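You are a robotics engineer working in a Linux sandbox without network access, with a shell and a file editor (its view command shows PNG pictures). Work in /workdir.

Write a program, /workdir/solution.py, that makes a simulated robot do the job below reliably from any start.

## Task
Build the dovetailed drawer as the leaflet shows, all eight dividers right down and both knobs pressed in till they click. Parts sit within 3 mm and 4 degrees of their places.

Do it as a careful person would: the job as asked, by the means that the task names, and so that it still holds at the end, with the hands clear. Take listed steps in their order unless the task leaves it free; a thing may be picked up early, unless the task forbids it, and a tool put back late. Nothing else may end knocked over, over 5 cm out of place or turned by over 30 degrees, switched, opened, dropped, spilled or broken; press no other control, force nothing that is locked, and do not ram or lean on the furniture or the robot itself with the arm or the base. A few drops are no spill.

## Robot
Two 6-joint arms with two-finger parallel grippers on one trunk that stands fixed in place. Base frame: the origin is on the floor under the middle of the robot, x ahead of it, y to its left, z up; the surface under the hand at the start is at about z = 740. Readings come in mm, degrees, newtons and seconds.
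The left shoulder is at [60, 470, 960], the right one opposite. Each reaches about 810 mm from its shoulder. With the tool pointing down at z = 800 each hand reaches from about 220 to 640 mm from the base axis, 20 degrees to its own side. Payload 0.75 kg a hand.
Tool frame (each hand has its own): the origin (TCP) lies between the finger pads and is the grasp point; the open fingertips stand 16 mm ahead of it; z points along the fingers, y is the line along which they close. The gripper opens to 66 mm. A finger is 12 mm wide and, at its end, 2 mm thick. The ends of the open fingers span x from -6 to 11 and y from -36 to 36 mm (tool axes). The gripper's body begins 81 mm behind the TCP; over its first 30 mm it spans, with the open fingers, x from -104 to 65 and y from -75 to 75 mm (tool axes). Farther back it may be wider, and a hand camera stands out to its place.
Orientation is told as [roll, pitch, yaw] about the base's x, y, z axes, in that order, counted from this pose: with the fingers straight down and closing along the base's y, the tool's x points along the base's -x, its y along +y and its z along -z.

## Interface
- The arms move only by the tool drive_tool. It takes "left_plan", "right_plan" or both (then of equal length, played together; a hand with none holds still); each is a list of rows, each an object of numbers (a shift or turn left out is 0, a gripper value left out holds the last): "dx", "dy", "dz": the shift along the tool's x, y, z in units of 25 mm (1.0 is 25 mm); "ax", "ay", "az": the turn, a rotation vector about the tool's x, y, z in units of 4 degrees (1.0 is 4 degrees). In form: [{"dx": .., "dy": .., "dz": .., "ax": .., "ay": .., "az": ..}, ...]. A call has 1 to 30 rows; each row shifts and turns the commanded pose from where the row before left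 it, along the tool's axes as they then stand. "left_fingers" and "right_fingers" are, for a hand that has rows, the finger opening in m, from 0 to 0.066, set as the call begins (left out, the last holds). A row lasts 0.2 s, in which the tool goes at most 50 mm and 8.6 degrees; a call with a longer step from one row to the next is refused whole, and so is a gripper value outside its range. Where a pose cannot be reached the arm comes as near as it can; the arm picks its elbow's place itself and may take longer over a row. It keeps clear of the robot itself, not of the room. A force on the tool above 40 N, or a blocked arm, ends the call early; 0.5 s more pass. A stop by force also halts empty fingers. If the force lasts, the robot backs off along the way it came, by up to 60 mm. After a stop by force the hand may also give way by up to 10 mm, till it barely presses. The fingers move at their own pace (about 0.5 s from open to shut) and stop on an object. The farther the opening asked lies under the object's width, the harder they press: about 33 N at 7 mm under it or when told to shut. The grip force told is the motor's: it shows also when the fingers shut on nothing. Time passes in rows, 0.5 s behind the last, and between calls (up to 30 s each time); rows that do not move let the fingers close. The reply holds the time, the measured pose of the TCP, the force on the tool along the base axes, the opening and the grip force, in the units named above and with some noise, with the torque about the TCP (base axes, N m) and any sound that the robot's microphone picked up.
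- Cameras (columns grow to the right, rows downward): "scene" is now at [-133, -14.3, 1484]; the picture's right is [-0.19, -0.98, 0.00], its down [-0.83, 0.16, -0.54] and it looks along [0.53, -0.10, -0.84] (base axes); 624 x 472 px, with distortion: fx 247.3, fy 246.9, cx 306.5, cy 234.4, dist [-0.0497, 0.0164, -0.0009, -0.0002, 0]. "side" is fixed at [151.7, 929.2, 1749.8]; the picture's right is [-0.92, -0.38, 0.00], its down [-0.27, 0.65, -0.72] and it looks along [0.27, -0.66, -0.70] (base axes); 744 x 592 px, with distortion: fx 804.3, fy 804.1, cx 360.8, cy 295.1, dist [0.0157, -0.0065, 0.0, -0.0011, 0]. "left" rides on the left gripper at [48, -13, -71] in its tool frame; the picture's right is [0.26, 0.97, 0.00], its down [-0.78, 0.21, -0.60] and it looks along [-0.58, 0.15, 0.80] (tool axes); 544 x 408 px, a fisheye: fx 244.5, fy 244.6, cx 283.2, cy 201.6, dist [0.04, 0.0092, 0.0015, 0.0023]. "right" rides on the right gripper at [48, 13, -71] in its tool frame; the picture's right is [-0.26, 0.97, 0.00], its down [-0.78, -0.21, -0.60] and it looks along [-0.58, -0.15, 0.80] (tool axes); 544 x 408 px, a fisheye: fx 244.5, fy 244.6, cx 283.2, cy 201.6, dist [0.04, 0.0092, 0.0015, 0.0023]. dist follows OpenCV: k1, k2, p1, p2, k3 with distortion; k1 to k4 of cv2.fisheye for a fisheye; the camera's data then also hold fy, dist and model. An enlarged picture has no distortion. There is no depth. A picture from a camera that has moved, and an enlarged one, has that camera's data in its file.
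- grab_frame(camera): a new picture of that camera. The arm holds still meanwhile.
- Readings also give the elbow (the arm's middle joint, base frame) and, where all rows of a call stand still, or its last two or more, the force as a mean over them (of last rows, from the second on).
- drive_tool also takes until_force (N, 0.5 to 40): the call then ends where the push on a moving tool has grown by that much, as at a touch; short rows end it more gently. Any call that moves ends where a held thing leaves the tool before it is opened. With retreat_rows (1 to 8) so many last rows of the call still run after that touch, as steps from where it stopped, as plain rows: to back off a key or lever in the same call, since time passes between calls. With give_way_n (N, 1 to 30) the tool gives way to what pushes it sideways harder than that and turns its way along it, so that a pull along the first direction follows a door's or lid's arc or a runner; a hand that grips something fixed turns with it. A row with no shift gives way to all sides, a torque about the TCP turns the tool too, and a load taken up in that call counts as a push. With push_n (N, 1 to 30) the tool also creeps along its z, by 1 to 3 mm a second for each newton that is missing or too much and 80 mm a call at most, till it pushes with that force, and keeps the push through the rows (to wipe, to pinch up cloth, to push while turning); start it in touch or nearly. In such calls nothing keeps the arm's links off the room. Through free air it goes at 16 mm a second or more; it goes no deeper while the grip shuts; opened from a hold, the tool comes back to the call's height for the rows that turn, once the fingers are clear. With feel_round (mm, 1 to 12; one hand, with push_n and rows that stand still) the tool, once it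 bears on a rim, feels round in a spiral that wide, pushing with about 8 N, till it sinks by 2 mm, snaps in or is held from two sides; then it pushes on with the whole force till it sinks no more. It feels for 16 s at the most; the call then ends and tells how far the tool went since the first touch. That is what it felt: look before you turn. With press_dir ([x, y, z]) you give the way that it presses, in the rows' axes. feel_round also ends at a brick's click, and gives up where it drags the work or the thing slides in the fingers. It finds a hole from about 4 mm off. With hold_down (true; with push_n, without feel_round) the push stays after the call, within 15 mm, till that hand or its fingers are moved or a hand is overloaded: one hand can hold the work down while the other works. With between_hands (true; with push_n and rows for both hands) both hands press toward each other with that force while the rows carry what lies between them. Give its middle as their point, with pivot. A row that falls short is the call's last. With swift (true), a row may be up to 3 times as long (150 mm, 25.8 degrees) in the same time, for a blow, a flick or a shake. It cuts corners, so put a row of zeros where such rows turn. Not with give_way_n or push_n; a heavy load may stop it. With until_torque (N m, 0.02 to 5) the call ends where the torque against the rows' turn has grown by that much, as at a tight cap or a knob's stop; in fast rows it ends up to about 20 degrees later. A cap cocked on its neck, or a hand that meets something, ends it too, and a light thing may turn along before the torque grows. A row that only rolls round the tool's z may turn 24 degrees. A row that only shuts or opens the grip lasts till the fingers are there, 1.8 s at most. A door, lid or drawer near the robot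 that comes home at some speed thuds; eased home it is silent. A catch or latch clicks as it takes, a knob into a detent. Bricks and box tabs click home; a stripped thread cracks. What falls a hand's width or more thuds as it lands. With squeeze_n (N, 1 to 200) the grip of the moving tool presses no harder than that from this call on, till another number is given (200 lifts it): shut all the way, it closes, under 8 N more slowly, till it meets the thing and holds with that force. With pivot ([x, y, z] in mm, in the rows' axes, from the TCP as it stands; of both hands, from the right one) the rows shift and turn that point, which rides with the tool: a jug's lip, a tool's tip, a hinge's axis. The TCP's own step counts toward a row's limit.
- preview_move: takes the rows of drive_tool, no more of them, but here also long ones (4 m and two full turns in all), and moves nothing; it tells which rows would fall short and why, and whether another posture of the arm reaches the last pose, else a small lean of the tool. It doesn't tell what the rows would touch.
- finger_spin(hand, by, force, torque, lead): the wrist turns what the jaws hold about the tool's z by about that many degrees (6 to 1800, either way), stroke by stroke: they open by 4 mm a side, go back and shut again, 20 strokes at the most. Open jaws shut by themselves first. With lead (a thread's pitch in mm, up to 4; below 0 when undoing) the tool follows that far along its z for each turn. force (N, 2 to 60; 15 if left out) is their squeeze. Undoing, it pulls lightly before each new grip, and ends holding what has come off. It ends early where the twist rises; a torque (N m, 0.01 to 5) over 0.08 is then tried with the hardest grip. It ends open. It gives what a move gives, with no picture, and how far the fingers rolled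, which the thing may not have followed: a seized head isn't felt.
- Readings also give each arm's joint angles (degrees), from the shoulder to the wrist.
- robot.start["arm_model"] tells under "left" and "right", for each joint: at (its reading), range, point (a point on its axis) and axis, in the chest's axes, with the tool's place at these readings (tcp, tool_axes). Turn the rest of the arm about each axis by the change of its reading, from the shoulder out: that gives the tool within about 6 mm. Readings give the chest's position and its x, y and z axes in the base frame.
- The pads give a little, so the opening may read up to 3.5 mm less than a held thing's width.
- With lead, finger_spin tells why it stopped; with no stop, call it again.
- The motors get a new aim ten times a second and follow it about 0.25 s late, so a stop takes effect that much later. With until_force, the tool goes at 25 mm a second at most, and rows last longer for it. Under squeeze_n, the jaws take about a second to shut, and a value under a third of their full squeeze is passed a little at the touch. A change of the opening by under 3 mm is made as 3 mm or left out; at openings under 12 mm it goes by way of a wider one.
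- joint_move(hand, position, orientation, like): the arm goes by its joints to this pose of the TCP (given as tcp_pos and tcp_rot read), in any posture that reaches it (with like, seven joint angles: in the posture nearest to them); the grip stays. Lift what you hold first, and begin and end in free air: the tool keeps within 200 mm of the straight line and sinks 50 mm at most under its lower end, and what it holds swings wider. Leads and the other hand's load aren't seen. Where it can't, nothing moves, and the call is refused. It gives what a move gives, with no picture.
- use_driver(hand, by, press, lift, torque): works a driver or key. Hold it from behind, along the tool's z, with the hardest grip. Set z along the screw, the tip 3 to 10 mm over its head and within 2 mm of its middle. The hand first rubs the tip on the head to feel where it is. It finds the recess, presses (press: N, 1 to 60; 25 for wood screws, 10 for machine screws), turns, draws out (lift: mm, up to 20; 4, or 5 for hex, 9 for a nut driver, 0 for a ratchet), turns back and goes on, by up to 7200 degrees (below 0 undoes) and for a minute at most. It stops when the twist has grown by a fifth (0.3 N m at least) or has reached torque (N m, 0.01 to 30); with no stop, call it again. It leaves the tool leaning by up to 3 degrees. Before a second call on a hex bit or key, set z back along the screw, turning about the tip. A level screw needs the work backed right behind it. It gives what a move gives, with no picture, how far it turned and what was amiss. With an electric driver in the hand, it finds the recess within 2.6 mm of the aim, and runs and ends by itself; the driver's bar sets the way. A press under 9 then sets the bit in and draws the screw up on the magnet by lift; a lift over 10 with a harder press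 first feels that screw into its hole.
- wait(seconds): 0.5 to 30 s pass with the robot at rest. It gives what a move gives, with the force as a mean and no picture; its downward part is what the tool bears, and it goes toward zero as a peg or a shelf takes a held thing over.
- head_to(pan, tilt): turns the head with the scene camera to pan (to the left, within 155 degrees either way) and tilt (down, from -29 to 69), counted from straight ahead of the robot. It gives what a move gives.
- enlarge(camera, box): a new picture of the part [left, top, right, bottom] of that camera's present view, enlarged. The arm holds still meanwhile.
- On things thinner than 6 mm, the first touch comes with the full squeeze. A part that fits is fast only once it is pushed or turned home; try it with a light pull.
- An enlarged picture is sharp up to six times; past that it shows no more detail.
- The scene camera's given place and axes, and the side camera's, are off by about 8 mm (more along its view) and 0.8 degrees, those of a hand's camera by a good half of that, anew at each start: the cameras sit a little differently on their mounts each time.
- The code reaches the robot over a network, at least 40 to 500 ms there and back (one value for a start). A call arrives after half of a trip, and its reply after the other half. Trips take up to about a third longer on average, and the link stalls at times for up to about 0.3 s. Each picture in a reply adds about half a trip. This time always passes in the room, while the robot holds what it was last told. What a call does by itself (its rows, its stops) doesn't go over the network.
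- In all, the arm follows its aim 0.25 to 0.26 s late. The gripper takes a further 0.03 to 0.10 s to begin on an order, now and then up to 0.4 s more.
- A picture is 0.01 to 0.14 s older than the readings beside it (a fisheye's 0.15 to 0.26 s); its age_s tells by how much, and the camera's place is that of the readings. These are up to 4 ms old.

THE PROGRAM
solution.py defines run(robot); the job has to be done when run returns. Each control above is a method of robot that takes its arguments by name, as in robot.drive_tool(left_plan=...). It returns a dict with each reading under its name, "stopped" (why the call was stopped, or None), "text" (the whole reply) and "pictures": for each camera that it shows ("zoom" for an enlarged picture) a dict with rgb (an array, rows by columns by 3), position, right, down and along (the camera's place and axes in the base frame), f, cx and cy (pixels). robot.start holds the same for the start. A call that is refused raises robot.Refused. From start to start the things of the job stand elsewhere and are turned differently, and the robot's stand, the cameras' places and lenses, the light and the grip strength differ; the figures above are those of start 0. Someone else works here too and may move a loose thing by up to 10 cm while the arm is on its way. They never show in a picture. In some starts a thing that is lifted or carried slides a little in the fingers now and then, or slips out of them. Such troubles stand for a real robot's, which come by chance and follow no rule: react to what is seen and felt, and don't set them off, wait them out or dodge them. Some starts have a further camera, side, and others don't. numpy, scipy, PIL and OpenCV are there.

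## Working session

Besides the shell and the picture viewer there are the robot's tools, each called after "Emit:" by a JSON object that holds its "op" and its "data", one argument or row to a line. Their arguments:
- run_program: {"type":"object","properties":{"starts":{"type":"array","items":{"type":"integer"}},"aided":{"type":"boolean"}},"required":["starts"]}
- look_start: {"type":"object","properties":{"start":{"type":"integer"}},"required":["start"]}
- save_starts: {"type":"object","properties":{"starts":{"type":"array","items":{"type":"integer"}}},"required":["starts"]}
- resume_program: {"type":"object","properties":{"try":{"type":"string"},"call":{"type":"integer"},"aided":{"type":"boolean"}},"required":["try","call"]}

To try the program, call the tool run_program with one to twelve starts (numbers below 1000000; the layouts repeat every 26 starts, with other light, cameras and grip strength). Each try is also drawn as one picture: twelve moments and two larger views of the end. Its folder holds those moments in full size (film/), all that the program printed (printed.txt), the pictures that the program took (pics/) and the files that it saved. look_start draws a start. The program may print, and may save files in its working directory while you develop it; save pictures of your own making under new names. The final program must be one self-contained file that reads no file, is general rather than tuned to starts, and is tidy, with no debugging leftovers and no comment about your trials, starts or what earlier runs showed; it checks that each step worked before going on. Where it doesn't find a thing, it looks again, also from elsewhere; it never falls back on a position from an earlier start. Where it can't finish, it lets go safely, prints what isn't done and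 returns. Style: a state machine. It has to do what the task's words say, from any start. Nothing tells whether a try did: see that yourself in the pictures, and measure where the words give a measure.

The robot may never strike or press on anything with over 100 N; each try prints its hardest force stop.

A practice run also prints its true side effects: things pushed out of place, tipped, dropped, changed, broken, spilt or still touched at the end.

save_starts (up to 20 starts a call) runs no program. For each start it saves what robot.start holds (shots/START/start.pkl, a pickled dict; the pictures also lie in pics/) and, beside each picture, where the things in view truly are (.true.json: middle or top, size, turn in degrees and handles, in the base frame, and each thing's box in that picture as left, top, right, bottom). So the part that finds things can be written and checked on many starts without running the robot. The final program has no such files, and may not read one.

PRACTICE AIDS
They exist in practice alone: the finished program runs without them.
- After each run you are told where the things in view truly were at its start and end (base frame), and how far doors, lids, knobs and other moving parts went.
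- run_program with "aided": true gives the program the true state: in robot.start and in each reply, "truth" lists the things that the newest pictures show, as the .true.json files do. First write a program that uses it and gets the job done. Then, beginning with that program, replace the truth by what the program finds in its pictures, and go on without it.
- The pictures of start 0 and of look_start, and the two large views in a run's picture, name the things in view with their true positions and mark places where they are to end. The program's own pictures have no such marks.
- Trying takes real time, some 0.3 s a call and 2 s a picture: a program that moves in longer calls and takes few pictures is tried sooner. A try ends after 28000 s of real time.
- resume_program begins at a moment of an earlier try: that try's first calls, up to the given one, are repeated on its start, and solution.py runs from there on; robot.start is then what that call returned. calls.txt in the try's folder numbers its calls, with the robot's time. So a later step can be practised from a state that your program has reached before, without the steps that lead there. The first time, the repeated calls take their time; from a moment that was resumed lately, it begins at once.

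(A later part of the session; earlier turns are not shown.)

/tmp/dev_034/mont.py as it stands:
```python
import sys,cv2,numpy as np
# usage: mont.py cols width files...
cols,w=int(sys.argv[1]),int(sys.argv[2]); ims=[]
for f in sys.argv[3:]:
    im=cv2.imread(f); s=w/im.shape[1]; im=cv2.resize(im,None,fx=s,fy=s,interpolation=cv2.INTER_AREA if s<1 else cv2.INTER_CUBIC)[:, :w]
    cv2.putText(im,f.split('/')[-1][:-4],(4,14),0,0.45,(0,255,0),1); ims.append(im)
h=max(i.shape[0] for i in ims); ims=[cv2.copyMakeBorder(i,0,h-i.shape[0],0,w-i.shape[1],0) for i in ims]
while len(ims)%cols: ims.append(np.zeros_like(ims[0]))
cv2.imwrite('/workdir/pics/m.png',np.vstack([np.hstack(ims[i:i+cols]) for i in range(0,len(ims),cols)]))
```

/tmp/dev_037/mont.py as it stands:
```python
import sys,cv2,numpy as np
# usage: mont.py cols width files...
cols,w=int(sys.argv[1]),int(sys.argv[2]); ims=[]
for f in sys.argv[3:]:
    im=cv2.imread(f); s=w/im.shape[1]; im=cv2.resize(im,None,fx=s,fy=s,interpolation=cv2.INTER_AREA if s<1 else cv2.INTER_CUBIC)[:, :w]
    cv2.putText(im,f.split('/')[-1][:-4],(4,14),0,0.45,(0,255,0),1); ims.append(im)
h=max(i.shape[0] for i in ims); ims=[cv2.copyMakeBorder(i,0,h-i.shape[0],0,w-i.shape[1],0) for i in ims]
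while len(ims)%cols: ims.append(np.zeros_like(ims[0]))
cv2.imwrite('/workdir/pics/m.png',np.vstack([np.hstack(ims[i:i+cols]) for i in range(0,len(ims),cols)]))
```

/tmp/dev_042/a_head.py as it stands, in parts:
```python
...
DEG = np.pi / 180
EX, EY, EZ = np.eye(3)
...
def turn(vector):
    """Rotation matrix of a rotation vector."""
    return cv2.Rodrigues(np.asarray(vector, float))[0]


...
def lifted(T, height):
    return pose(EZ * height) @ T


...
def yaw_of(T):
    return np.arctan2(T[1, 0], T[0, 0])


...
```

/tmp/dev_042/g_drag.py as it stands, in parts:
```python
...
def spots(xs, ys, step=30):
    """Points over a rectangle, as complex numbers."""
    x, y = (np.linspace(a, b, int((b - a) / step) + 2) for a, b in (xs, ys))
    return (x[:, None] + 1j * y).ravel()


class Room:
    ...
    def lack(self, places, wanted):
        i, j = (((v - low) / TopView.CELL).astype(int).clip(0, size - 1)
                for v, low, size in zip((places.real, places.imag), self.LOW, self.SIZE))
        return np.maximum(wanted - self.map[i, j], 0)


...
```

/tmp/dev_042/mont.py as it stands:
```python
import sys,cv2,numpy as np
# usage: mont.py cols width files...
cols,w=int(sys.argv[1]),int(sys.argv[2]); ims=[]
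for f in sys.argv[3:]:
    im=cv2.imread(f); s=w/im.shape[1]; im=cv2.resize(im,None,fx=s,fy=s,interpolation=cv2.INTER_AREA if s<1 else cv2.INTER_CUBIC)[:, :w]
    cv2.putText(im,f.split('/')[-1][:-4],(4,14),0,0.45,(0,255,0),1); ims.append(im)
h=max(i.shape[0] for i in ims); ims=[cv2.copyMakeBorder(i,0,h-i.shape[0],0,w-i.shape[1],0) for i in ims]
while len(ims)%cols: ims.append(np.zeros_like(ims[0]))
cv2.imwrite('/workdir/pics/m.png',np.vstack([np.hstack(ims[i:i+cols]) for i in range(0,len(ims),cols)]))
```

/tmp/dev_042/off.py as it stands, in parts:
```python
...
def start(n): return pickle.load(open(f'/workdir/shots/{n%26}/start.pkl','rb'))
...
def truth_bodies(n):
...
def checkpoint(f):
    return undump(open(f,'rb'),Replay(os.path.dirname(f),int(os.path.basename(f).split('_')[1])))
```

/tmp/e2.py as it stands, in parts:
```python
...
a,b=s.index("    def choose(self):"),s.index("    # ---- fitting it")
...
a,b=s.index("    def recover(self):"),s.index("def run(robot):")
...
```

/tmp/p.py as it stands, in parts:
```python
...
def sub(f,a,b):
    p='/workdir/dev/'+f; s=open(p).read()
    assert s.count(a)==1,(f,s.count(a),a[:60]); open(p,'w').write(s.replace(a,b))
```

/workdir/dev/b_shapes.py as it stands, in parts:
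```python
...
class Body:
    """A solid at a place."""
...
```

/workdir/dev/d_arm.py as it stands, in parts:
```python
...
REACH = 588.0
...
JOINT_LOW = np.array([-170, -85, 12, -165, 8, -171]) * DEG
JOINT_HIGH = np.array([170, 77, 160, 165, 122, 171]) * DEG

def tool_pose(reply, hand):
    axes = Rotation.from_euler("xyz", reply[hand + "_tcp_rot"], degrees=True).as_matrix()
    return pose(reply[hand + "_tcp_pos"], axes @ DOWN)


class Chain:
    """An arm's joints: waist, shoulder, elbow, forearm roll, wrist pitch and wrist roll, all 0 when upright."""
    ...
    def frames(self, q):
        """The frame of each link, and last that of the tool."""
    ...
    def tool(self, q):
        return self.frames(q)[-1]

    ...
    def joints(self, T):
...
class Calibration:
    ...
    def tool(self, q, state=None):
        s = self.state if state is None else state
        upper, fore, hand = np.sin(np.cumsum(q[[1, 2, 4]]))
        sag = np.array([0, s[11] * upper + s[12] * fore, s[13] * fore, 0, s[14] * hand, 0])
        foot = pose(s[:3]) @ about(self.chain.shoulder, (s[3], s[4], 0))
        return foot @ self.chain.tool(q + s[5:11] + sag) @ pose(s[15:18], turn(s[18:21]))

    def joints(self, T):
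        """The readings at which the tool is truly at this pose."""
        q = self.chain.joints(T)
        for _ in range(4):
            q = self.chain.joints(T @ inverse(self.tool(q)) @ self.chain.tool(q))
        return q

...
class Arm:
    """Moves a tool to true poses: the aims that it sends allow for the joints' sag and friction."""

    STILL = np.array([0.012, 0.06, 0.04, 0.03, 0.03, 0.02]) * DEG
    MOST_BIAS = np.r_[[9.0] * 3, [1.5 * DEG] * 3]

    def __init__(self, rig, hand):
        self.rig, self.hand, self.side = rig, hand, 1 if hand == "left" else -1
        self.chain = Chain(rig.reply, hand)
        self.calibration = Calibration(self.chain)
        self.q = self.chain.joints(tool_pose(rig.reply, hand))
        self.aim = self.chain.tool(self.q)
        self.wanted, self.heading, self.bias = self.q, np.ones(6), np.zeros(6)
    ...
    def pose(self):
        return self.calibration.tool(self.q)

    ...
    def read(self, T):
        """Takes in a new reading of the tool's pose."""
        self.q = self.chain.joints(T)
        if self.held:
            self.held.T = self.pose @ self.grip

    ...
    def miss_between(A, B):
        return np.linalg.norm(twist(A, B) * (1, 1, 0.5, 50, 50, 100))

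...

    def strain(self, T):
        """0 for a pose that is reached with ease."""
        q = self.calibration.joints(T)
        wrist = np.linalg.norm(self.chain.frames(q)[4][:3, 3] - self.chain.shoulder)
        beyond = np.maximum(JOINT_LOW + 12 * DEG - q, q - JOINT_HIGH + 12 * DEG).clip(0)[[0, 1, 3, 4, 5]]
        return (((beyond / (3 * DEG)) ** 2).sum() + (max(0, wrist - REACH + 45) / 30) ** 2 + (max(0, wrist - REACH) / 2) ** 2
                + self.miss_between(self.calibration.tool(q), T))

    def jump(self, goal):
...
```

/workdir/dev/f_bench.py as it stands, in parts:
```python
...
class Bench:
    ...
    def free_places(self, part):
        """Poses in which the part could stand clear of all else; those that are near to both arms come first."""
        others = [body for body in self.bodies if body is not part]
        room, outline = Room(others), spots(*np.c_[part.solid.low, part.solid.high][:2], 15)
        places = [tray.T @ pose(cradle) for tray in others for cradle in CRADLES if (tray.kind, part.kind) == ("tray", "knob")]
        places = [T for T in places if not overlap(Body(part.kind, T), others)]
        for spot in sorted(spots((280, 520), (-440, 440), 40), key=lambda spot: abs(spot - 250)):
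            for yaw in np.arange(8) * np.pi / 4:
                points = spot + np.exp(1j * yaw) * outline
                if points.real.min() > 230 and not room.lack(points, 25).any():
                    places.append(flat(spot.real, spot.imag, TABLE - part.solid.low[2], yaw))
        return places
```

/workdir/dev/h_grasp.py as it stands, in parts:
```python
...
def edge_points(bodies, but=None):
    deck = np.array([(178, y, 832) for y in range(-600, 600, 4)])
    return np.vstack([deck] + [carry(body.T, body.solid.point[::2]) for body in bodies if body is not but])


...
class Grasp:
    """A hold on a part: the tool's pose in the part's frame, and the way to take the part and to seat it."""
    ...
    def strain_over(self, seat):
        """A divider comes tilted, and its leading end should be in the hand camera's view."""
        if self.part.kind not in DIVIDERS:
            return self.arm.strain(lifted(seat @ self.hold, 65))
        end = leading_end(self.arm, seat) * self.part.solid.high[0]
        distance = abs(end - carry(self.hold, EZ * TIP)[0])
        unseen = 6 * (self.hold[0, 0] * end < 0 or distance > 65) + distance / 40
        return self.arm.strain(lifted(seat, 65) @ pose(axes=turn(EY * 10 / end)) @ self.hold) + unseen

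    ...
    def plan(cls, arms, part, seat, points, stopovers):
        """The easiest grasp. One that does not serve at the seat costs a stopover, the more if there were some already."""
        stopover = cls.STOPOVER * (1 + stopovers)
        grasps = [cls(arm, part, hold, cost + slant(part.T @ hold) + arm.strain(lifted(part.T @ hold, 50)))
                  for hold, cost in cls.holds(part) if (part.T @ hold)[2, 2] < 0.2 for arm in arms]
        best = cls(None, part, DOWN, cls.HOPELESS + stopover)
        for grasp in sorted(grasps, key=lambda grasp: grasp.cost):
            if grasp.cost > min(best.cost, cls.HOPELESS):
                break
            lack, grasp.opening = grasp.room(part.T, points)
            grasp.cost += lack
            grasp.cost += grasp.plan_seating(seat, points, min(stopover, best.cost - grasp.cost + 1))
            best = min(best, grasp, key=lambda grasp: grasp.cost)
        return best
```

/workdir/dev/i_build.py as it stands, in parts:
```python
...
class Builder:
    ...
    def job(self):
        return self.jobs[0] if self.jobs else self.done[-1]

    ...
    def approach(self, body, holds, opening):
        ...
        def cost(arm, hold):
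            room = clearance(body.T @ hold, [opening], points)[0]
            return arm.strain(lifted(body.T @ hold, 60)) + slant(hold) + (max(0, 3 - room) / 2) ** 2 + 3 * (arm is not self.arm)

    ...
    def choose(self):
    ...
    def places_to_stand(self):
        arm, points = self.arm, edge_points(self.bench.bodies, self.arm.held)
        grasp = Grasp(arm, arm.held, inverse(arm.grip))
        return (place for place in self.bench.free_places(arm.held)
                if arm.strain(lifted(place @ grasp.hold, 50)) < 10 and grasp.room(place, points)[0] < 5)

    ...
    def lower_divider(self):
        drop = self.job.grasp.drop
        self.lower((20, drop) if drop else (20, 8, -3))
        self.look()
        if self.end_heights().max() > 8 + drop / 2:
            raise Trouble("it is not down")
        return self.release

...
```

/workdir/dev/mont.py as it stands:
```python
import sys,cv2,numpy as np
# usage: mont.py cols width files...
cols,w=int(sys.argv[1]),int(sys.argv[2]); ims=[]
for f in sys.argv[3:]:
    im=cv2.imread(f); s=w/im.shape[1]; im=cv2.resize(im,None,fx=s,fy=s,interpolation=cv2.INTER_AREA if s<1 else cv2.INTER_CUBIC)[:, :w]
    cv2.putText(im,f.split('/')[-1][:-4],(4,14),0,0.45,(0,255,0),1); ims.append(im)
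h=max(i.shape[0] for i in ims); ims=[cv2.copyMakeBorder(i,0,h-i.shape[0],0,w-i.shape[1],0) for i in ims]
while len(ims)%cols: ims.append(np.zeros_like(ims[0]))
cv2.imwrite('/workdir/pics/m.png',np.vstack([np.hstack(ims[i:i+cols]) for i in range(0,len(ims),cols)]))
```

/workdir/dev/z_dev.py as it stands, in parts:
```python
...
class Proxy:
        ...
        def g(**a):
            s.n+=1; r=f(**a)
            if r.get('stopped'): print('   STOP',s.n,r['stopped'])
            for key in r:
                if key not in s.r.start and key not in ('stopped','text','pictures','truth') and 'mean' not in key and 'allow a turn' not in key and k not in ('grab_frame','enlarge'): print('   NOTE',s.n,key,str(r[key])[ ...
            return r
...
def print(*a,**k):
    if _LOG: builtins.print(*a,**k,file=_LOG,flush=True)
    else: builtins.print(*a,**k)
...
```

View /workdir/pics/m.png

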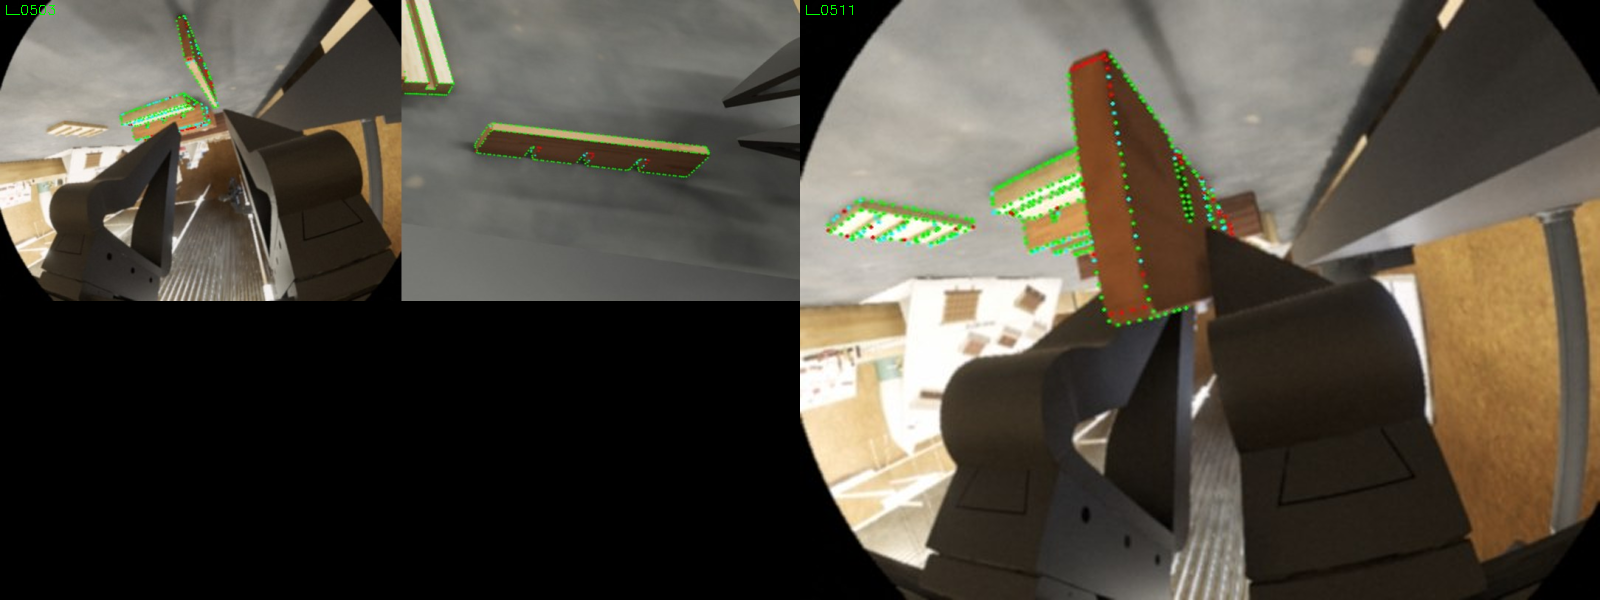

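```bash
cd /workdir; sed -n 250,300p runs/043_start76/log.txt | cut -c1-170; cat dev/b_shapes.py | sed -n 95,206p
```

```text
  look 271 corr [-0.6 -0.5 -0.4  0.0  0.0  0.0] sup 0.77 0.81 part 0.74/58 pl 0.70 foc 0.79  3s
checked knob 1 [-0.3 -0.2 -0.1 -0.0  0.1  0.1] [-0.1 -0.1]  -> None
[273] choose knob 2 t=493 real=557
[273] reach knob 2 t=493 real=558
  grasp right tilt 40 at -15 open 46/46 cost 29.2 drop 0 top True
  move 275 r 40 miss [-0.4 -0.8  0.5  0.2  0.0  0.0] F [-14.0 -15.0   2.0] w 46.1 
  look 276 corr [ 0.9 -0.9 -0.0 -0.1  0.1  0.1] sup 0.65 0.81 part 0.59/96 pl 0.57 foc 0.60  2s
[278] take knob 2 t=506 real=566
  move 279 r 5 miss [ 0.8  0.5 -0.1  0.0  0.1  0.0] F [-3.0 -3.0  4.0] w 46.1 
  look 279 corr [ 0.3 -0.0 -0.7  0.1  0.1 -0.0] sup 0.65 part 0.67/84 pl 0.63 foc 0.60  1s
  move 281 r 12 miss [ -3.2  -2.8 -12.6  -0.7   0.9  -0.3] F [ 5.0  5.0  1.0] w 46.1 
  move 282 r 13 miss [-2.8 -1.5 -8.3 -0.8  0.8  0.2] F [-9.0 -9.0  1.0] w 46.1 
  move 283 r 13 miss [-0.3  1.1 -3.8  0.1  0.2  0.0] F [-13.0 -13.0   2.0] w 46.1 
knob 2: the fingers have missed it
[284] recover knob 2 t=520 real=573
  move 285 r 4 miss [ 1.4  1.5  5.7  0.8 -0.8  0.1] F [11.0 10.0 -6.0] w 0.0 
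[286] survey knob 2 t=523 real=575
  move 288 r 31 miss [ 0.1 -1.5  0.6 -0.1 -0.1  0.0] F [-6.0  2.0 -6.0] w 0.0 
[291] choose knob 2 t=530 real=594
[291] reach knob 2 t=530 real=594
  grasp right tilt 40 at -15 open 46/46 cost 31.8 drop 0 top True
  move 293 r 31 miss [ 1.0  1.4  0.5  0.2  0.1  0.1] F [-17.0 -17.0   1.0] w 46.4 
  look 294 corr [ 0.2 -0.1  0.9  0.0 -0.1 -0.1] sup 0.63 0.81 part 0.60/95 pl 0.57 foc 0.59  3s
[296] take knob 2 t=550 real=606
  move 297 r 5 miss [-1.9 -2.3 -5.4 -0.3  0.7 -0.2] F [-4.0 -2.0  3.0] w 46.4 
  look 297 corr [ 0.0 -0.4 -0.5 -0.0  0.0 -0.0] sup 0.65 part 0.67/86 pl 0.60 foc 0.60  2s
  move 299 r 12 miss [-0.5 -0.5 -4.6 -0.4  0.5  0.1] F [-16.0 -15.0   3.0] w 46.4 
  move 300 r 13 miss [ -2.5  -3.5 -12.7  -0.8   0.9  -0.2] F [-9.0 -9.0  0.0] w 46.4 
  move 301 r 13 miss [ 0.3 -0.8 -5.6 -0.0  0.1 -0.2] F [-4.0 -3.0  0.0] w 46.4 
knob 2: the fingers have missed it
[302] recover knob 2 t=565 real=615
  move 303 r 4 miss [ 1.9  2.0  5.3  0.7 -0.7  0.0] F [ 4.0  4.0 -5.0] w 0.0 
[304] survey knob 2 t=567 real=616
  move 306 r 31 miss [ 0.4  0.2  0.1 -0.0 -0.4  0.2] F [-5.0  3.0 -4.0] w 0.0 
[309] choose knob 2 t=575 real=635
[309] search knob 2 t=575 real=635
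  move 311 r 29 miss [-1.1  0.4 -0.8  0.0  0.3 -0.2] F [-14.0 -14.0   2.0] w 65.9 
  look 311 corr [ 0.2 -0.4  0.1 -0.0  0.0 -0.0] sup 0.58 part 0.00/0 pl 0.60 foc 0.60  2s
[312] choose knob 2 t=595 real=653
[312] reach knob 2 t=595 real=655
  grasp right tilt 40 at -15 open 46/46 cost 25.2 drop 0 top True
  move 313 r 9 miss [ 0.5 -1.0 -0.1 -0.0  0.2 -0.1] F [14.0 14.0 -4.0] w 46.1 
  look 314 corr [-0.2 -0.5 -0.2 -0.0  0.0 -0.0] sup 0.59 0.89 part 0.50/62 pl 0.52 foc 0.52  3s
[316] take knob 2 t=604 real=660
  move 317 r 5 miss [-1.4 -1.6 -0.7  0.0  0.3 -0.1] F [-12.0 -12.0   5.0] w 46.1 
  look 317 corr [-0.4 -0.4 -0.1  0.1 -0.0 -0.1] sup 0.59 part 0.57/76 pl 0.58 foc 0.60  1s
  move 319 r 9 miss [-0.2  0.0 -1.9 -0.1  0.5  0.1] F [-4.0 -3.0  2.0] w 46.1 
  move 320 r 11 miss [ 0.2 -0.3 -2.0 -0.1  0.1 -0.3] F [-10.0 -10.0   2.0] w 46.1 
  move 321 r 11 miss [-0.6 -0.3 -3.0 -0.4  0.1  0.0] F [-10.0 -10.0   3.0] w 46.1 
knob 2: the fingers have missed it
[322] recover knob 2 t=617 real=668
CRADLES = ((7.8, -30, 20), (7.8, 30, 20))
TIP = 16.0
THICKNESS = dict(side=12.0, back=16.0, face=18.0, long=6.0, short=6.0, knob=24.0)


def bottom_solid():
    across = (-SHOULDER, SHOULDER)
    tongues = box((-118.8, 118.8), across, (6, FLOOR)) + box((-120, 120), across, (7, FLOOR - 1))
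    return Solid([box((-115, 115), across, (0, 6)), tongues])


def side_solid():
    def wall(start, end, ys, foot):
        return box((start, end), ys, (foot, WALL - 5)) + box(np.clip((start, end), -73.3, 73.3), ys, [WALL])

    pieces = [box((-SHOULDER, SHOULDER), (-6, 6), (0, 5.6)), wall(-SHOULDER, SHOULDER, (-6, 0.6), 0),
              wall(-SHOULDER, SHOULDER, (-6, 3), 11.4)]
    pieces += [wall(start, end, (-6, 6), 11.4) for start, end in spans(-SHOULDER, SHOULDER, LONG_AT, 7)]
    tail = box([73.3], (-2.95, 2.95), (0, WALL - 5)) + box([84], (-5.6, 5.6), (0, WALL - 5))
    tail += box([73.3], (-1.75, 1.75), [WALL]) + box([82.4], (-3.95, 3.95), [WALL])
    return Solid(pieces + mirrored([tail]))


def board_solid(thickness, rings=()):
    """The back or the face."""
    t, z = thickness / 2, (0, WALL)
    floor = t - 9.4
    pieces = [box((-140, 140), (-t, floor), z), box((-100, 100), (-t, t - 3), z)]
    pieces += [box(x, (-t, t), z) for x in spans(-100, 100, SHORT_AT, 7)]
    cheeks = [box([SIDE_AT + s * 3.8], [t], z) + box([SIDE_AT + s * 6.2], [floor], z) + box([end], (floor, t), z)
              for s, end in ((-1, 100), (1, 140))]
    return Solid(pieces + mirrored(cheeks), rings)


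def divider_solid(half, notches, notched_on_top):
    t, c = (-3, 3), 1.45
    pieces = [box((-half, half), t, (c, 18.5)) + box((c - half, half - c), t, [0])]
    pieces += [box((a, b), t, (18.5, DIVIDER - c)) + box((a + c, b - c), t, [DIVIDER])
               for a, b in spans(-half, half, notches, 6.9)]
    return Solid(pieces if notched_on_top else [[(x, y, DIVIDER - z) for x, y, z in p] for p in pieces])


def slots(count):
    return (np.arange(count) - (count - 1) / 2) * SLOT_PITCH


def holder_solid(half, count):
    edge = slots(count)[-1] + 16
    ribs = [box((-half, half), y, (0, 18)) for y in spans(-edge, edge, slots(count), 7)]
    return Solid([box((-half, half), (-edge, edge), (0, SLOT_FLOOR))] + ribs)


def knob_solid():
    """Along x, the peg ahead; the origin is where the peg leaves the flange."""
    profile = [[(PEG, 3.4), (PEG - 1.6, 5), (0, 5)], [(0, 12), (-3, 12), (-7, 7)], [(-7, 7), (-11, 7)],
               [(-11, 7), (-16, 12), (-22, 12), (-26, 8)]]
    angles = np.arange(24) * np.pi / 12
    return Solid([[(x, r * np.cos(a), r * np.sin(a)) for x, r in part for a in angles] for part in profile])


def tray_solid():
    rails = [box((-24, 24), (y - 2, y + 2), (8, 13)) for y in (-43, -17, 17, 43)]
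    return Solid([box((-28, 28), (-60, 60), (0, 8))] + rails, top=8)


def finger_corners(side):
    """In the tool's axes, with the pad at y = 0: the blade, and the knuckle behind it."""
    blade = box((-2.4, 7.5), (0, 1.7 * side), [TIP]) + box((-24.3, 19.6), (6 * side, 28.5 * side), [-45])
    return blade, box((-25, 28), (6 * side, 35 * side), (-81, -40))


def finger_solid(side):
    """The blade alone, with the edges of its front part."""
    solid = Solid(finger_corners(side)[:1])
    solid.rank[solid.point[:, 2] < -35] = np.inf
    return solid


def shade(*pieces):
    """A solid that only hides things or stands in the way."""
    return Solid(pieces, edges=False)


BLADES = {side: finger_solid(side) for side in (-1, 1)}
FINGERS = {side: shade(*finger_corners(side)) for side in (-1, 1)}
PALM = shade(box((-35, 35), (-75, 75), (-111, -81)), box((-104, -35), (-30, 30), (-135, -81)),
             box((-40, 65), (-40, 40), (-215, -83)))
LINK = shade(box((-35, 35), (-40, 40), (-30, 330)))
DECK = shade(box((-300, 178), (-700, 700), (700, 832)))
SOLIDS = dict(
    bottom=bottom_solid(), side=side_solid(), back=board_solid(THICKNESS["back"]),
    face=board_solid(THICKNESS["face"], [(np.array([x, -9, HOLE_HEIGHT]), -EY, 5.0) for x in (-HOLE_AT, HOLE_AT)]),
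    long=divider_solid(117.6, SHORT_AT, True), short=divider_solid(77.7, LONG_AT, False), knob=knob_solid(),
    long_holder=holder_solid(100, 3), short_holder=holder_solid(65, 5), tray=tray_solid())


class Body:
    """A solid at a place."""

    def __init__(self, kind, T, solid=None):
        self.kind, self.T, self.solid = kind, T, solid or SOLIDS[kind]

    def corners(self, margin=0.0):
        return carry(self.T, box(*np.c_[self.solid.low - margin, self.solid.high + margin]))

    def centre(self):
        return carry(self.T, self.solid.middle)


def span(part, hold):
    """How far apart the pads are on a part, with the tool at this pose in the part's frame."""
    return part.solid.high[2] if abs(hold[2, 1]) > 0.7 and part.kind != "knob" else THICKNESS[part.kind]
```

```bash
cd /workdir; python - <<'E'
import ast
for l in open('runs/043_start76/moves.txt'):
    r=ast.literal_eval(l)
    if 275<=r[0]<=285 or 293<=r[0]<=301 or 313<=r[0]<=321: print(r[0],'want',r[4][1][1:5],'got',r[4][2][1:5],'aim',r[4][3][1:5])
E
python dev/mont.py 3 540 runs/043_start76/L_0279.jpg runs/043_start76/L_0297.jpg runs/043_start76/L_0317.jpg; sed -n 300,345p runs/043_start76/log.txt | cut -c1-150 | grep -v "^  look"
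```

```text
275 want [74.675, 25.545, -31.621, 46.738] got [74.131, 26.537, -31.611, 46.18] aim [74.199, 24.649, -31.714, 46.944]
279 want [77.0, 25.668, -34.213, 43.576] got [77.441, 24.751, -33.778, 43.992] aim [76.519, 24.838, -34.343, 43.416]
281 want [77.0, 25.964, -35.663, 41.715] got [77.597, 26.754, -35.851, 41.662] aim [76.393, 26.258, -35.934, 41.438]
282 want [77.0, 25.964, -35.663, 41.715] got [77.418, 26.311, -35.45, 41.955] aim [76.138, 25.599, -35.739, 41.523]
283 want [77.0, 25.964, -35.663, 41.715] got [77.625, 25.387, -35.486, 41.714] aim [76.3, 25.277, -36.083, 41.144]
285 want [75.058, 25.976, -34.394, 42.912] got [74.472, 26.487, -34.898, 42.009] aim [71.744, 25.123, -34.604, 42.657]
293 want [74.456, 25.942, -32.895, 47.317] got [75.081, 24.557, -32.266, 47.874] aim [74.123, 24.843, -32.92, 47.264]
297 want [77.0, 26.276, -34.547, 43.367] got [76.98, 27.049, -34.358, 43.329] aim [76.52, 26.306, -34.677, 43.207]
299 want [77.0, 26.368, -35.835, 41.77] got [77.672, 25.65, -35.299, 42.293] aim [76.544, 26.135, -36.008, 41.629]
300 want [77.0, 26.368, -35.835, 41.77] got [77.594, 27.199, -36.038, 41.6] aim [76.184, 26.488, -36.34, 41.357]
301 want [77.0, 26.368, -35.835, 41.77] got [77.568, 26.288, -36.117, 41.485] aim [76.22, 25.812, -36.34, 41.277]
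313 want [63.259, 48.494, -41.039, 39.087] got [63.255, 48.406, -40.606, 39.202] aim [60.231, 48.484, -41.081, 38.953]
317 want [72.04, 38.908, -40.062, 38.493] got [71.608, 39.796, -39.977, 38.206] aim [71.582, 38.078, -39.932, 38.333]
319 want [77.0, 27.772, -37.164, 40.706] got [77.354, 27.216, -36.367, 41.038] aim [76.715, 26.551, -37.02, 40.995]
320 want [77.0, 27.772, -37.164, 40.706] got [77.405, 27.282, -37.112, 41.027] aim [76.519, 26.859, -37.515, 40.813]
321 want [77.0, 27.772, -37.164, 40.706] got [77.391, 27.485, -37.307, 41.01] aim [76.284, 27.139, -37.542, 40.622]
[322] recover knob 2 t=617 real=668
  move 323 r 7 miss [ 1.7  0.1  4.9  0.5 -0.6 -0.1] F [15.0 16.0 -4.0] w 0.0 
  move 324 r 1 miss [ 1.5 -0.3  4.7  0.2 -0.6 -0.2] F [14.0 15.0 -4.0] w 0.0 
[325] survey knob 2 t=621 real=670
  move 327 r 30 miss [ 1.9 -0.0 -0.1 -0.3 -0.3  0.1] F [-6.0  4.0 -6.0] w 0.0 
[330] choose knob 2 t=628 real=686
[330] search knob 2 t=628 real=686
  move 332 r 29 miss [-0.3  0.8 -0.5 -0.1  0.2  0.1] F [-13.0  -8.0   1.0] w 65.9 
[333] choose knob 2 t=648 real=704
[333] reach knob 2 t=648 real=705
  grasp right tilt 40 at -15 open 46/46 cost 28.5 drop 0 top True
  move 334 r 25 miss [ 0.3 -0.5 -1.0  0.3  0.4  0.2] F [-11.0 -12.0   2.0] w 46.1 
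[337] take knob 2 t=660 real=712
  move 338 r 5 miss [ 0.0 -0.5 -0.1  0.0  0.4 -0.1] F [-15.0 -13.0   4.0] w 46.1 
  move 340 r 10 miss [-1.1 -0.5 -3.1 -0.3  0.4  0.2] F [-9.0 -8.0  3.0] w 46.1 
  move 341 r 14 miss [-0.2 -0.8 -3.2  0.0  0.3 -0.2] F [-12.0 -13.0   2.0] w 46.1 
  move 342 r 14 miss [ 1.4  1.4  2.2  0.2 -0.1 -0.1] F [-16.0 -17.0   2.0] w 46.1 
knob 2: the fingers have missed it
[343] recover knob 2 t=675 real=720
  move 344 r 7 miss [-0.4 -0.6  1.4  0.1 -0.3  0.1] F [15.0 16.0 -4.0] w 0.0 
  move 345 r 1 miss [-0.3  0.1  2.1  0.0 -0.1 -0.0] F [15.0 15.0 -4.0] w 0.0 
[346] survey knob 2 t=679 real=722
  move 348 r 30 miss [ 0.0  0.4 -0.5  0.1 -0.4  0.1] F [-7.0  3.0 -5.0] w 0.0 
[351] choose knob 2 t=686 real=743
[351] search knob 2 t=686 real=743
  move 353 r 29 miss [-0.2  0.3 -1.7 -0.2  0.5 -0.2] F [-14.0 -11.0   1.0] w 65.9 
[354] choose knob 2 t=707 real=767
[354] reach knob 2 t=707 real=768
  grasp right tilt 40 at -15 open 46/46 cost 26.4 drop 0 top True
  move 355 r 17 miss [ 0.9 -0.0 -0.1  0.0  0.1 -0.1] F [-11.0 -12.0   2.0] w 46.1 
[358] take knob 2 t=717 real=775
  move 359 r 5 miss [-0.8  0.3 -0.9  0.1  0.2 -0.3] F [-13.0 -12.0   5.0] w 46.1 
  move 361 r 9 miss [-2.0 -1.0 -6.8 -0.5  0.5  0.0] F [-10.0 -10.0   2.0] w 46.1 
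  move 362 r 12 miss [ 0.1  0.1 -0.8 -0.1  0.2 -0.1] F [ 3.0  3.0  1.0] w 46.1 
knob 2: the fingers have missed it
END real 783
```

View /workdir/pics/m.png

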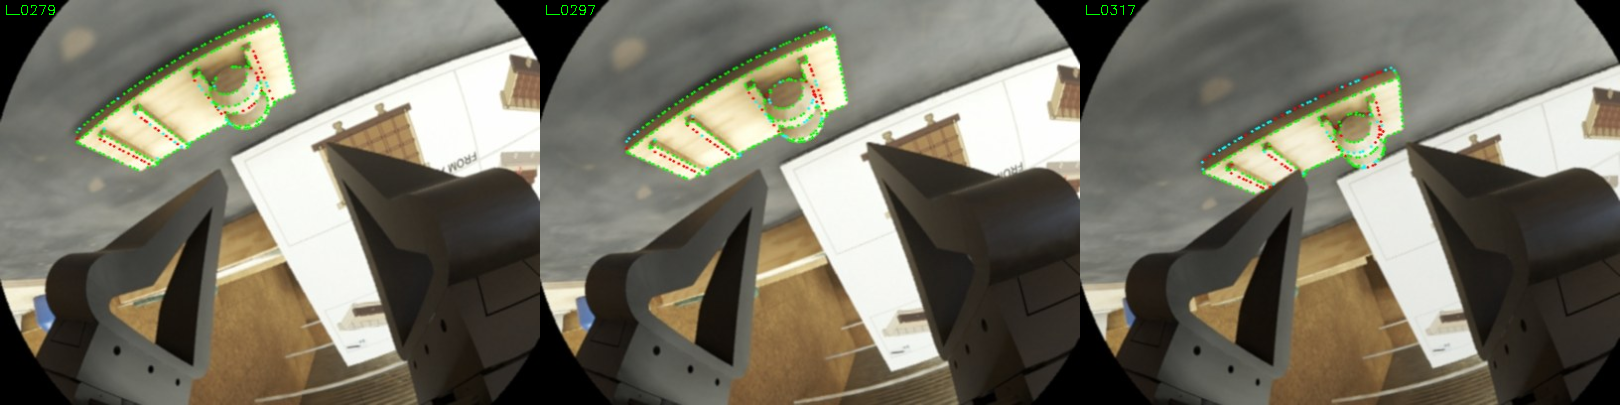

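```bash
cd /workdir; cat > /tmp/t1.py <<'E'
exec(open('/workdir/dev/off.py').read())
for n in (0,3,7):
    s=start(n)
    for h in('left','right'):
        c=Chain(s,h); print(c.joints(tool_pose(s,h))/DEG, s[h+'_joint angles'], c.upper,c.fore,c.palm)
for n in range(26):
    tb=truth_bodies(n); K=[b.T[:2,3] for b in tb if b.kind=='knob']
    print(n,[(k.round().astype(int).tolist(),round(min(np.hypot(k[0]-60,k[1]-s) for s in(470,-470)))) for k in K],round(yaw_of([b for b in tb if b.kind=='tray'][0].T)/DEG))
E
python /tmp/t1.py
```

```text
[-59.80  22.23  61.29  -0.01  97.06 -59.60] [59.8, 11.0, 0.0, 72.6, 0.1, 97.1, 59.6] 305.89130422422926 299.98908313470344 199.71064067795686
[ 40.24  17.17  74.63   0.09  88.77  40.24] [40.2, 5.9, 0.0, 85.9, 0.2, 88.8, 40.2] 305.87574274531806 300.01176643591833 199.71106629328278
[-40.74  20.24  81.52   0.04  78.81 -40.64] [40.7, 9.0, 0.0, 92.7, 0.0, 78.9, 40.6] 305.90169989720556 299.9502125353473 199.71054053304246
[ 43.80  32.58  70.12   0.13  78.00  43.77] [43.8, 21.4, 0.0, 81.3, 0.2, 78.1, 43.7] 305.8456146489598 300.0153662731294 199.81526468215586
[-31.77  15.21  83.95   0.03  81.55 -31.68] [31.8, 4.0, 0.0, 95.2, 0.0, 81.6, 31.6] 305.80400585996256 299.98814976595327 199.71527232537827
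[ 54.83  41.81  50.96   0.04  87.86  54.72] [54.8, 30.6, 0.0, 62.2, 0.1, 87.9, 54.7] 305.8325522242523 300.03853085895486 199.71364500203785
0 [([740, -338], 692), ([721, -281], 688)] 18
1 [([633, -394], 578), ([631, -334], 587)] 2
2 [([780, -369], 727), ([778, -309], 736)] 2
3 [([588, -339], 544), ([589, -279], 562)] -1
4 [([615, -331], 572), ([600, -273], 575)] 15
5 [([534, -305], 502), ([528, -245], 519)] 6
6 [([759, -254], 732), ([722, -207], 712)] 39
7 [([560, -300], 528), ([567, -240], 557)] -7
8 [([601, -452], 541), ([606, -392], 552)] -5
9 [([702, -315], 660), ([698, -256], 673)] 4
10 [([695, -437], 636), ([730, -388], 675)] -36
11 [([662, -258], 639), ([673, -199], 670)] -10
12 [([729, -326], 684), ([736, -267], 706)] -7
13 [([682, -361], 631), ([677, -301], 639)] 5
14 [([746, -346], 697), ([744, -286], 708)] 2
15 [([714, -265], 685), ([693, -209], 684)] 21
16 [([723, -338], 676), ([723, -278], 690)] 0
17 [([687, -341], 640), ([670, -284], 638)] 17
18 [([677, -362], 626), ([703, -308], 663)] -26
19 [([563, -304], 529), ([563, -244], 551)] 0
20 [([744, -358], 693), ([723, -302], 684)] 20
21 [([736, -277], 703), ([736, -217], 722)] 0
22 [([682, -379], 629), ([700, -322], 657)] -17
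23 [([643, -293], 610), ([610, -243], 595)] 34
24 [([646, -108], 688), ([650, -49], 725)] -4
25 [([561, -279], 536), ([547, -221], 547)] 14
```

```bash
cd /workdir; cp -r dev /tmp/dev_043; python - <<'E'
exec(open('/tmp/p.py').read())
sub('d_arm.py','JOINT_HIGH = np.array([170, 77, 160, 165, 122, 171]) * DEG','JOINT_HIGH = np.array([170, 80.8, 160, 165, 122, 171]) * DEG')
sub('d_arm.py','''    def strain(self, T):
        """0 for a pose that is reached with ease."""
        q = self.calibration.joints(T)
        wrist = np.linalg.norm(self.chain.frames(q)[4][:3, 3] - self.chain.shoulder)
        beyond = np.maximum(JOINT_LOW + 12 * DEG - q, q - JOINT_HIGH + 12 * DEG).clip(0)[[0, 1, 3, 4, 5]]
        return (((beyond / (3 * DEG)) ** 2).sum() + (max(0, wrist - REACH + 45) / 30) ** 2 + (max(0, wrist - REACH) / 2) ** 2
                + self.miss_between(self.calibration.tool(q), T))
''','''    def strain(self, T, height=0):
        """0 for a pose that is reached with ease, also from this height above it."""
        q = self.calibration.joints(T)
        wrist = np.linalg.norm(self.chain.frames(q)[4][:3, 3] - self.chain.shoulder)
        tightness = (1 - np.minimum(q - JOINT_LOW, JOINT_HIGH - q) / self.JOINT_MARGINS).clip(0)
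        strain = (20 * (tightness ** 2).sum() + (max(0, wrist - REACH + 45) / 30) ** 2 + (max(0, wrist - REACH) / 2) ** 2
                  + self.miss_between(self.calibration.tool(q.clip(JOINT_LOW, JOINT_HIGH)), T))
        return max(strain, self.strain(lifted(T, height))) if height and strain < 100 else strain
''')
sub('d_arm.py','''    MOST_BIAS =''','''    JOINT_MARGINS = np.array([12, 6, 12, 12, 12, 12]) * DEG
    MOST_BIAS =''')
sub('h_grasp.py','return self.arm.strain(lifted(seat @ self.hold, 65))','return self.arm.strain(seat @ self.hold, 65)')
sub('h_grasp.py','return self.arm.strain(lifted(seat, 65) @ pose(axes=turn(EY * 10 / end)) @ self.hold) + unseen','return self.arm.strain(lifted(seat, 5) @ pose(axes=turn(EY * 10 / end)) @ self.hold, 60) + unseen')
sub('h_grasp.py','arm.strain(lifted(part.T @ hold, 50))','arm.strain(part.T @ hold, 50)')
sub('i_build.py','arm.strain(lifted(body.T @ hold, 60))','arm.strain(body.T @ hold, 60)')
sub('i_build.py','arm.strain(lifted(place @ grasp.hold, 50))','arm.strain(place @ grasp.hold, 50)')
sub('i_build.py','.max() > 8 + drop / 2:','.max() > 8 + drop:')
sub('f_bench.py','spots((280, 520), (-440, 440), 40)','spots((280, 520), (-440, 440), 20)')
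sub('f_bench.py','room.lack(points, 25)','room.lack(points, 15)')
E
cat dev/g_drag.py; cat > /tmp/t1.py <<'E'
exec(open('/workdir/dev/off.py').read())
B=checkpoint('runs/043_start71/ck_0493_stop_over.pkl').__self__; b=B.bench; part=B.job.part
pts=edge_points(b.bodies,part)
t=time.time()
for k,place in enumerate(B.places_to_stand()):
    gs=[Grasp.plan([a],Body(part.kind,place),B.seat,pts,0) for a in B.rig.arms]
    print(k,place[:2,3],round(yaw_of(place)/DEG),[(g.arm.hand,round(float(g.cost),1),round(np.arcsin(g.hold[0,2])/DEG)) for g in gs if g.arm],'%.0f'%(time.time()-t))
    if k>10: break
B=checkpoint('runs/043_start76/ck_0273_choose.pkl').__self__; B.choose(); g=B.job.grasp; print(g.cost,np.arcsin(g.hold[0,2])/DEG,g.hold[1,2],g.arm.calibration.joints(g.part.T@g.hold)/DEG)
E
python /tmp/t1.py
```

```text
# ---------------------------------------------------------------- sliding the bottom to the work place

def spots(xs, ys, step=30):
    """Points over a rectangle, as complex numbers."""
    x, y = (np.linspace(a, b, int((b - a) / step) + 2) for a, b in (xs, ys))
    return (x[:, None] + 1j * y).ravel()


class Room:
    """The free room round places on the table, which are given as complex numbers."""

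    LOW, SIZE = np.array([100, -700]), (450, 700)

    def __init__(self, bodies):
        taken = TopView.filled([body.corners() for body in bodies], self.LOW, self.SIZE)
        free, inside = (cv2.distanceTransform(cells, cv2.DIST_L2, 3) for cells in (1 - taken, taken))
        self.map = (free - inside) * TopView.CELL

    def lack(self, places, wanted):
        i, j = (((v - low) / TopView.CELL).astype(int).clip(0, size - 1)
                for v, low, size in zip((places.real, places.imag), self.LOW, self.SIZE))
        return np.maximum(wanted - self.map[i, j], 0)


class Sliding:
    """The bottom is too wide to grip. A fingertip presses on it and drags it, and the rest trails behind."""

    TOUCHES = np.array([0, 100, -100, 100 + 60j, 100 - 60j, -100 + 60j, -100 - 60j])
    TRAIL = np.array([1e6, 450, 450, 350, 350, 350, 350])
    RIM = np.array([p for p in spots((-120, 120), (-75, 75), 20) if abs(p.real) > 119 or abs(p.imag) > 74])
    WITH_SIDES = spots((-140, 140), (-84, 84), 14)
    WITH_BOARDS = np.r_[spots((-140, 140), (-95, 95)), spots((-85, 85), (-145, -95))]

    def __init__(self, bench):
        loose = [body for body in bench.bodies if body is not bench.bottom]
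        self.room, self.later_room = Room(loose), Room([body for body in loose if body.kind != "side"])
        self.shoulders = np.array([complex(*arm.chain.shoulder[:2]) for arm in bench.rig.arms])
        self.place, self.yaw = complex(*bench.bottom.T[:2, 3]), yaw_of(bench.bottom.T)

    def site_cost(self, place, yaw):
        """Low where both arms reach all of the drawer, with its face to the right and room round it."""
        yaw = wrap(yaw, np.pi)
        cost = (((place.real - 383) / 12) ** 2 + ((378 - place.real).clip(0) / 5) ** 2 + ((place.imag + 15) / 45) ** 2
                + (yaw / (6 * DEG)) ** 2)
        for room, shape in ((self.room, self.WITH_SIDES), (self.later_room, self.WITH_BOARDS)):
            cost = cost + (room.lack(place[:, None] + np.exp(1j * yaw)[:, None] * shape, 16).max(1) / 4) ** 2
        return cost

    def outcome(self, touches, shifts):
        """The cost of each row of drags, and the bottom's place and yaw after the first of them."""
        count = len(touches)
        place, yaw, cost, first = np.full(count, self.place), np.full(count, self.yaw), np.zeros(count), None
        least = self.room.lack(self.place + np.exp(1j * self.yaw) * self.RIM, 16)
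        shares = np.linspace(0, 1, 7)
        for touch, shift in zip(touches.T, shifts.T):
            lever = self.TOUCHES[touch] * np.exp(1j * yaw)
            fingers = (place + lever)[:, None] + shift[:, None] * shares
            angle = np.angle((lever + 1e-6) * np.conj(shift))[:, None]
            turned = 2 * np.arctan(np.tan(angle / 2) * np.exp(-np.outer(abs(shift) / self.TRAIL[touch], shares))) - angle
            places, yaws = fingers - lever[:, None] * np.exp(1j * turned), yaw[:, None] + turned
            rims = places[..., None] + np.exp(1j * yaws)[..., None] * self.RIM
            crowding = (self.room.lack(rims, 16) - least).max((1, 2)).clip(0) + (215 - rims.real.min((1, 2))).clip(0) / 3
            reach = abs(fingers[:, :, None] - self.shoulders).max(1).min(1)
            strain = (reach - 630).clip(0) / 10 + self.room.lack(fingers, 45).max(1) / 3
            cost += (crowding / 3) ** 2 + (strain ** 2 + 1 + abs(shift) / 150) * (abs(shift) > 1)
            place, yaw = places[:, -1], yaws[:, -1]
            first = first or (place, yaw)
        return cost + self.site_cost(place, yaw), first

    def plan(self):
        """The next drag (from, to, and the pose to be expected), or None if the bottom lies well."""
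        dice, count = np.random.default_rng(0), 1200
        touches = dice.integers(len(self.TOUCHES), size=(count, 3))
        used = np.arange(3) <= dice.integers(3, size=(count, 1))
        shifts = dice.normal(size=(count, 3, 2)) @ (70, 70j) * used
        for spread in np.geomspace(50, 4, 16):
            best = np.argsort(self.outcome(touches, shifts)[0] + dice.uniform(0, spread / 5, count))[np.arange(count) % 150]
            touches, shifts = touches[best], shifts[best]
            shifts[150:] += dice.normal(size=(count - 150, 3, 2)) @ (spread, spread * 1j) * (shifts[150:] != 0) / 2
        costs, (places, yaws) = self.outcome(touches, shifts)
        k = np.argmin(costs)
        self.cost, self.best = self.site_cost(np.array([self.place]), np.array([self.yaw]))[0], costs[k]
        if self.cost < costs[k] + 1.5:
            return None
        start = self.place + self.TOUCHES[touches[k, 0]] * np.exp(1j * self.yaw)
        ends = [np.array([p.real, p.imag, TABLE + FLOOR]) for p in (start, start + shifts[k, 0])]
        return *ends, flat(places[k].real, places[k].imag, TABLE, yaws[k])
0 [335.38 -68.44] 180 [('left', 10.3, -15), ('right', 35.0, 0)] 3
1 [ 280.00 -127.11] -90 [('left', 15.8, 15), ('right', 36.2, 20)] 5
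2 [ 280.00 -146.67] -90 [('left', 19.6, 25), ('right', 36.6, 0)] 7
3 [ 280.00 -166.22] 90 [('left', 19.0, -25), ('right', 36.3, -10)] 10
4 [ 280.00 -166.22] -90 [('left', 19.0, 25), ('right', 36.3, 10)] 12
5 [ 280.00 -185.78] 90 [('left', 26.6, -25), ('right', 35.0, 0)] 14
6 [ 280.00 -185.78] -90 [('left', 26.6, 25), ('right', 35.0, 0)] 17
7 [427.69 -68.44] 0 [('left', 29.2, 35), ('right', 35.0, 0)] 19
8 [427.69 -68.44] 180 [('left', 29.2, -35), ('right', 35.0, 0)] 20
9 [ 280.00 -205.33] 90 [('left', 28.8, -35), ('right', 35.0, 0)] 23
10 [ 280.00 -205.33] -90 [('left', 28.8, 35), ('right', 35.0, 0)] 25
11 [446.15 -68.44] 0 [('left', 35.8, 35), ('right', 35.0, 0)] 26
30.062802333312696 39.99999999999999 0.23672075137025694 [ 41.67  76.20  36.08 -34.31  29.96  73.27]
```

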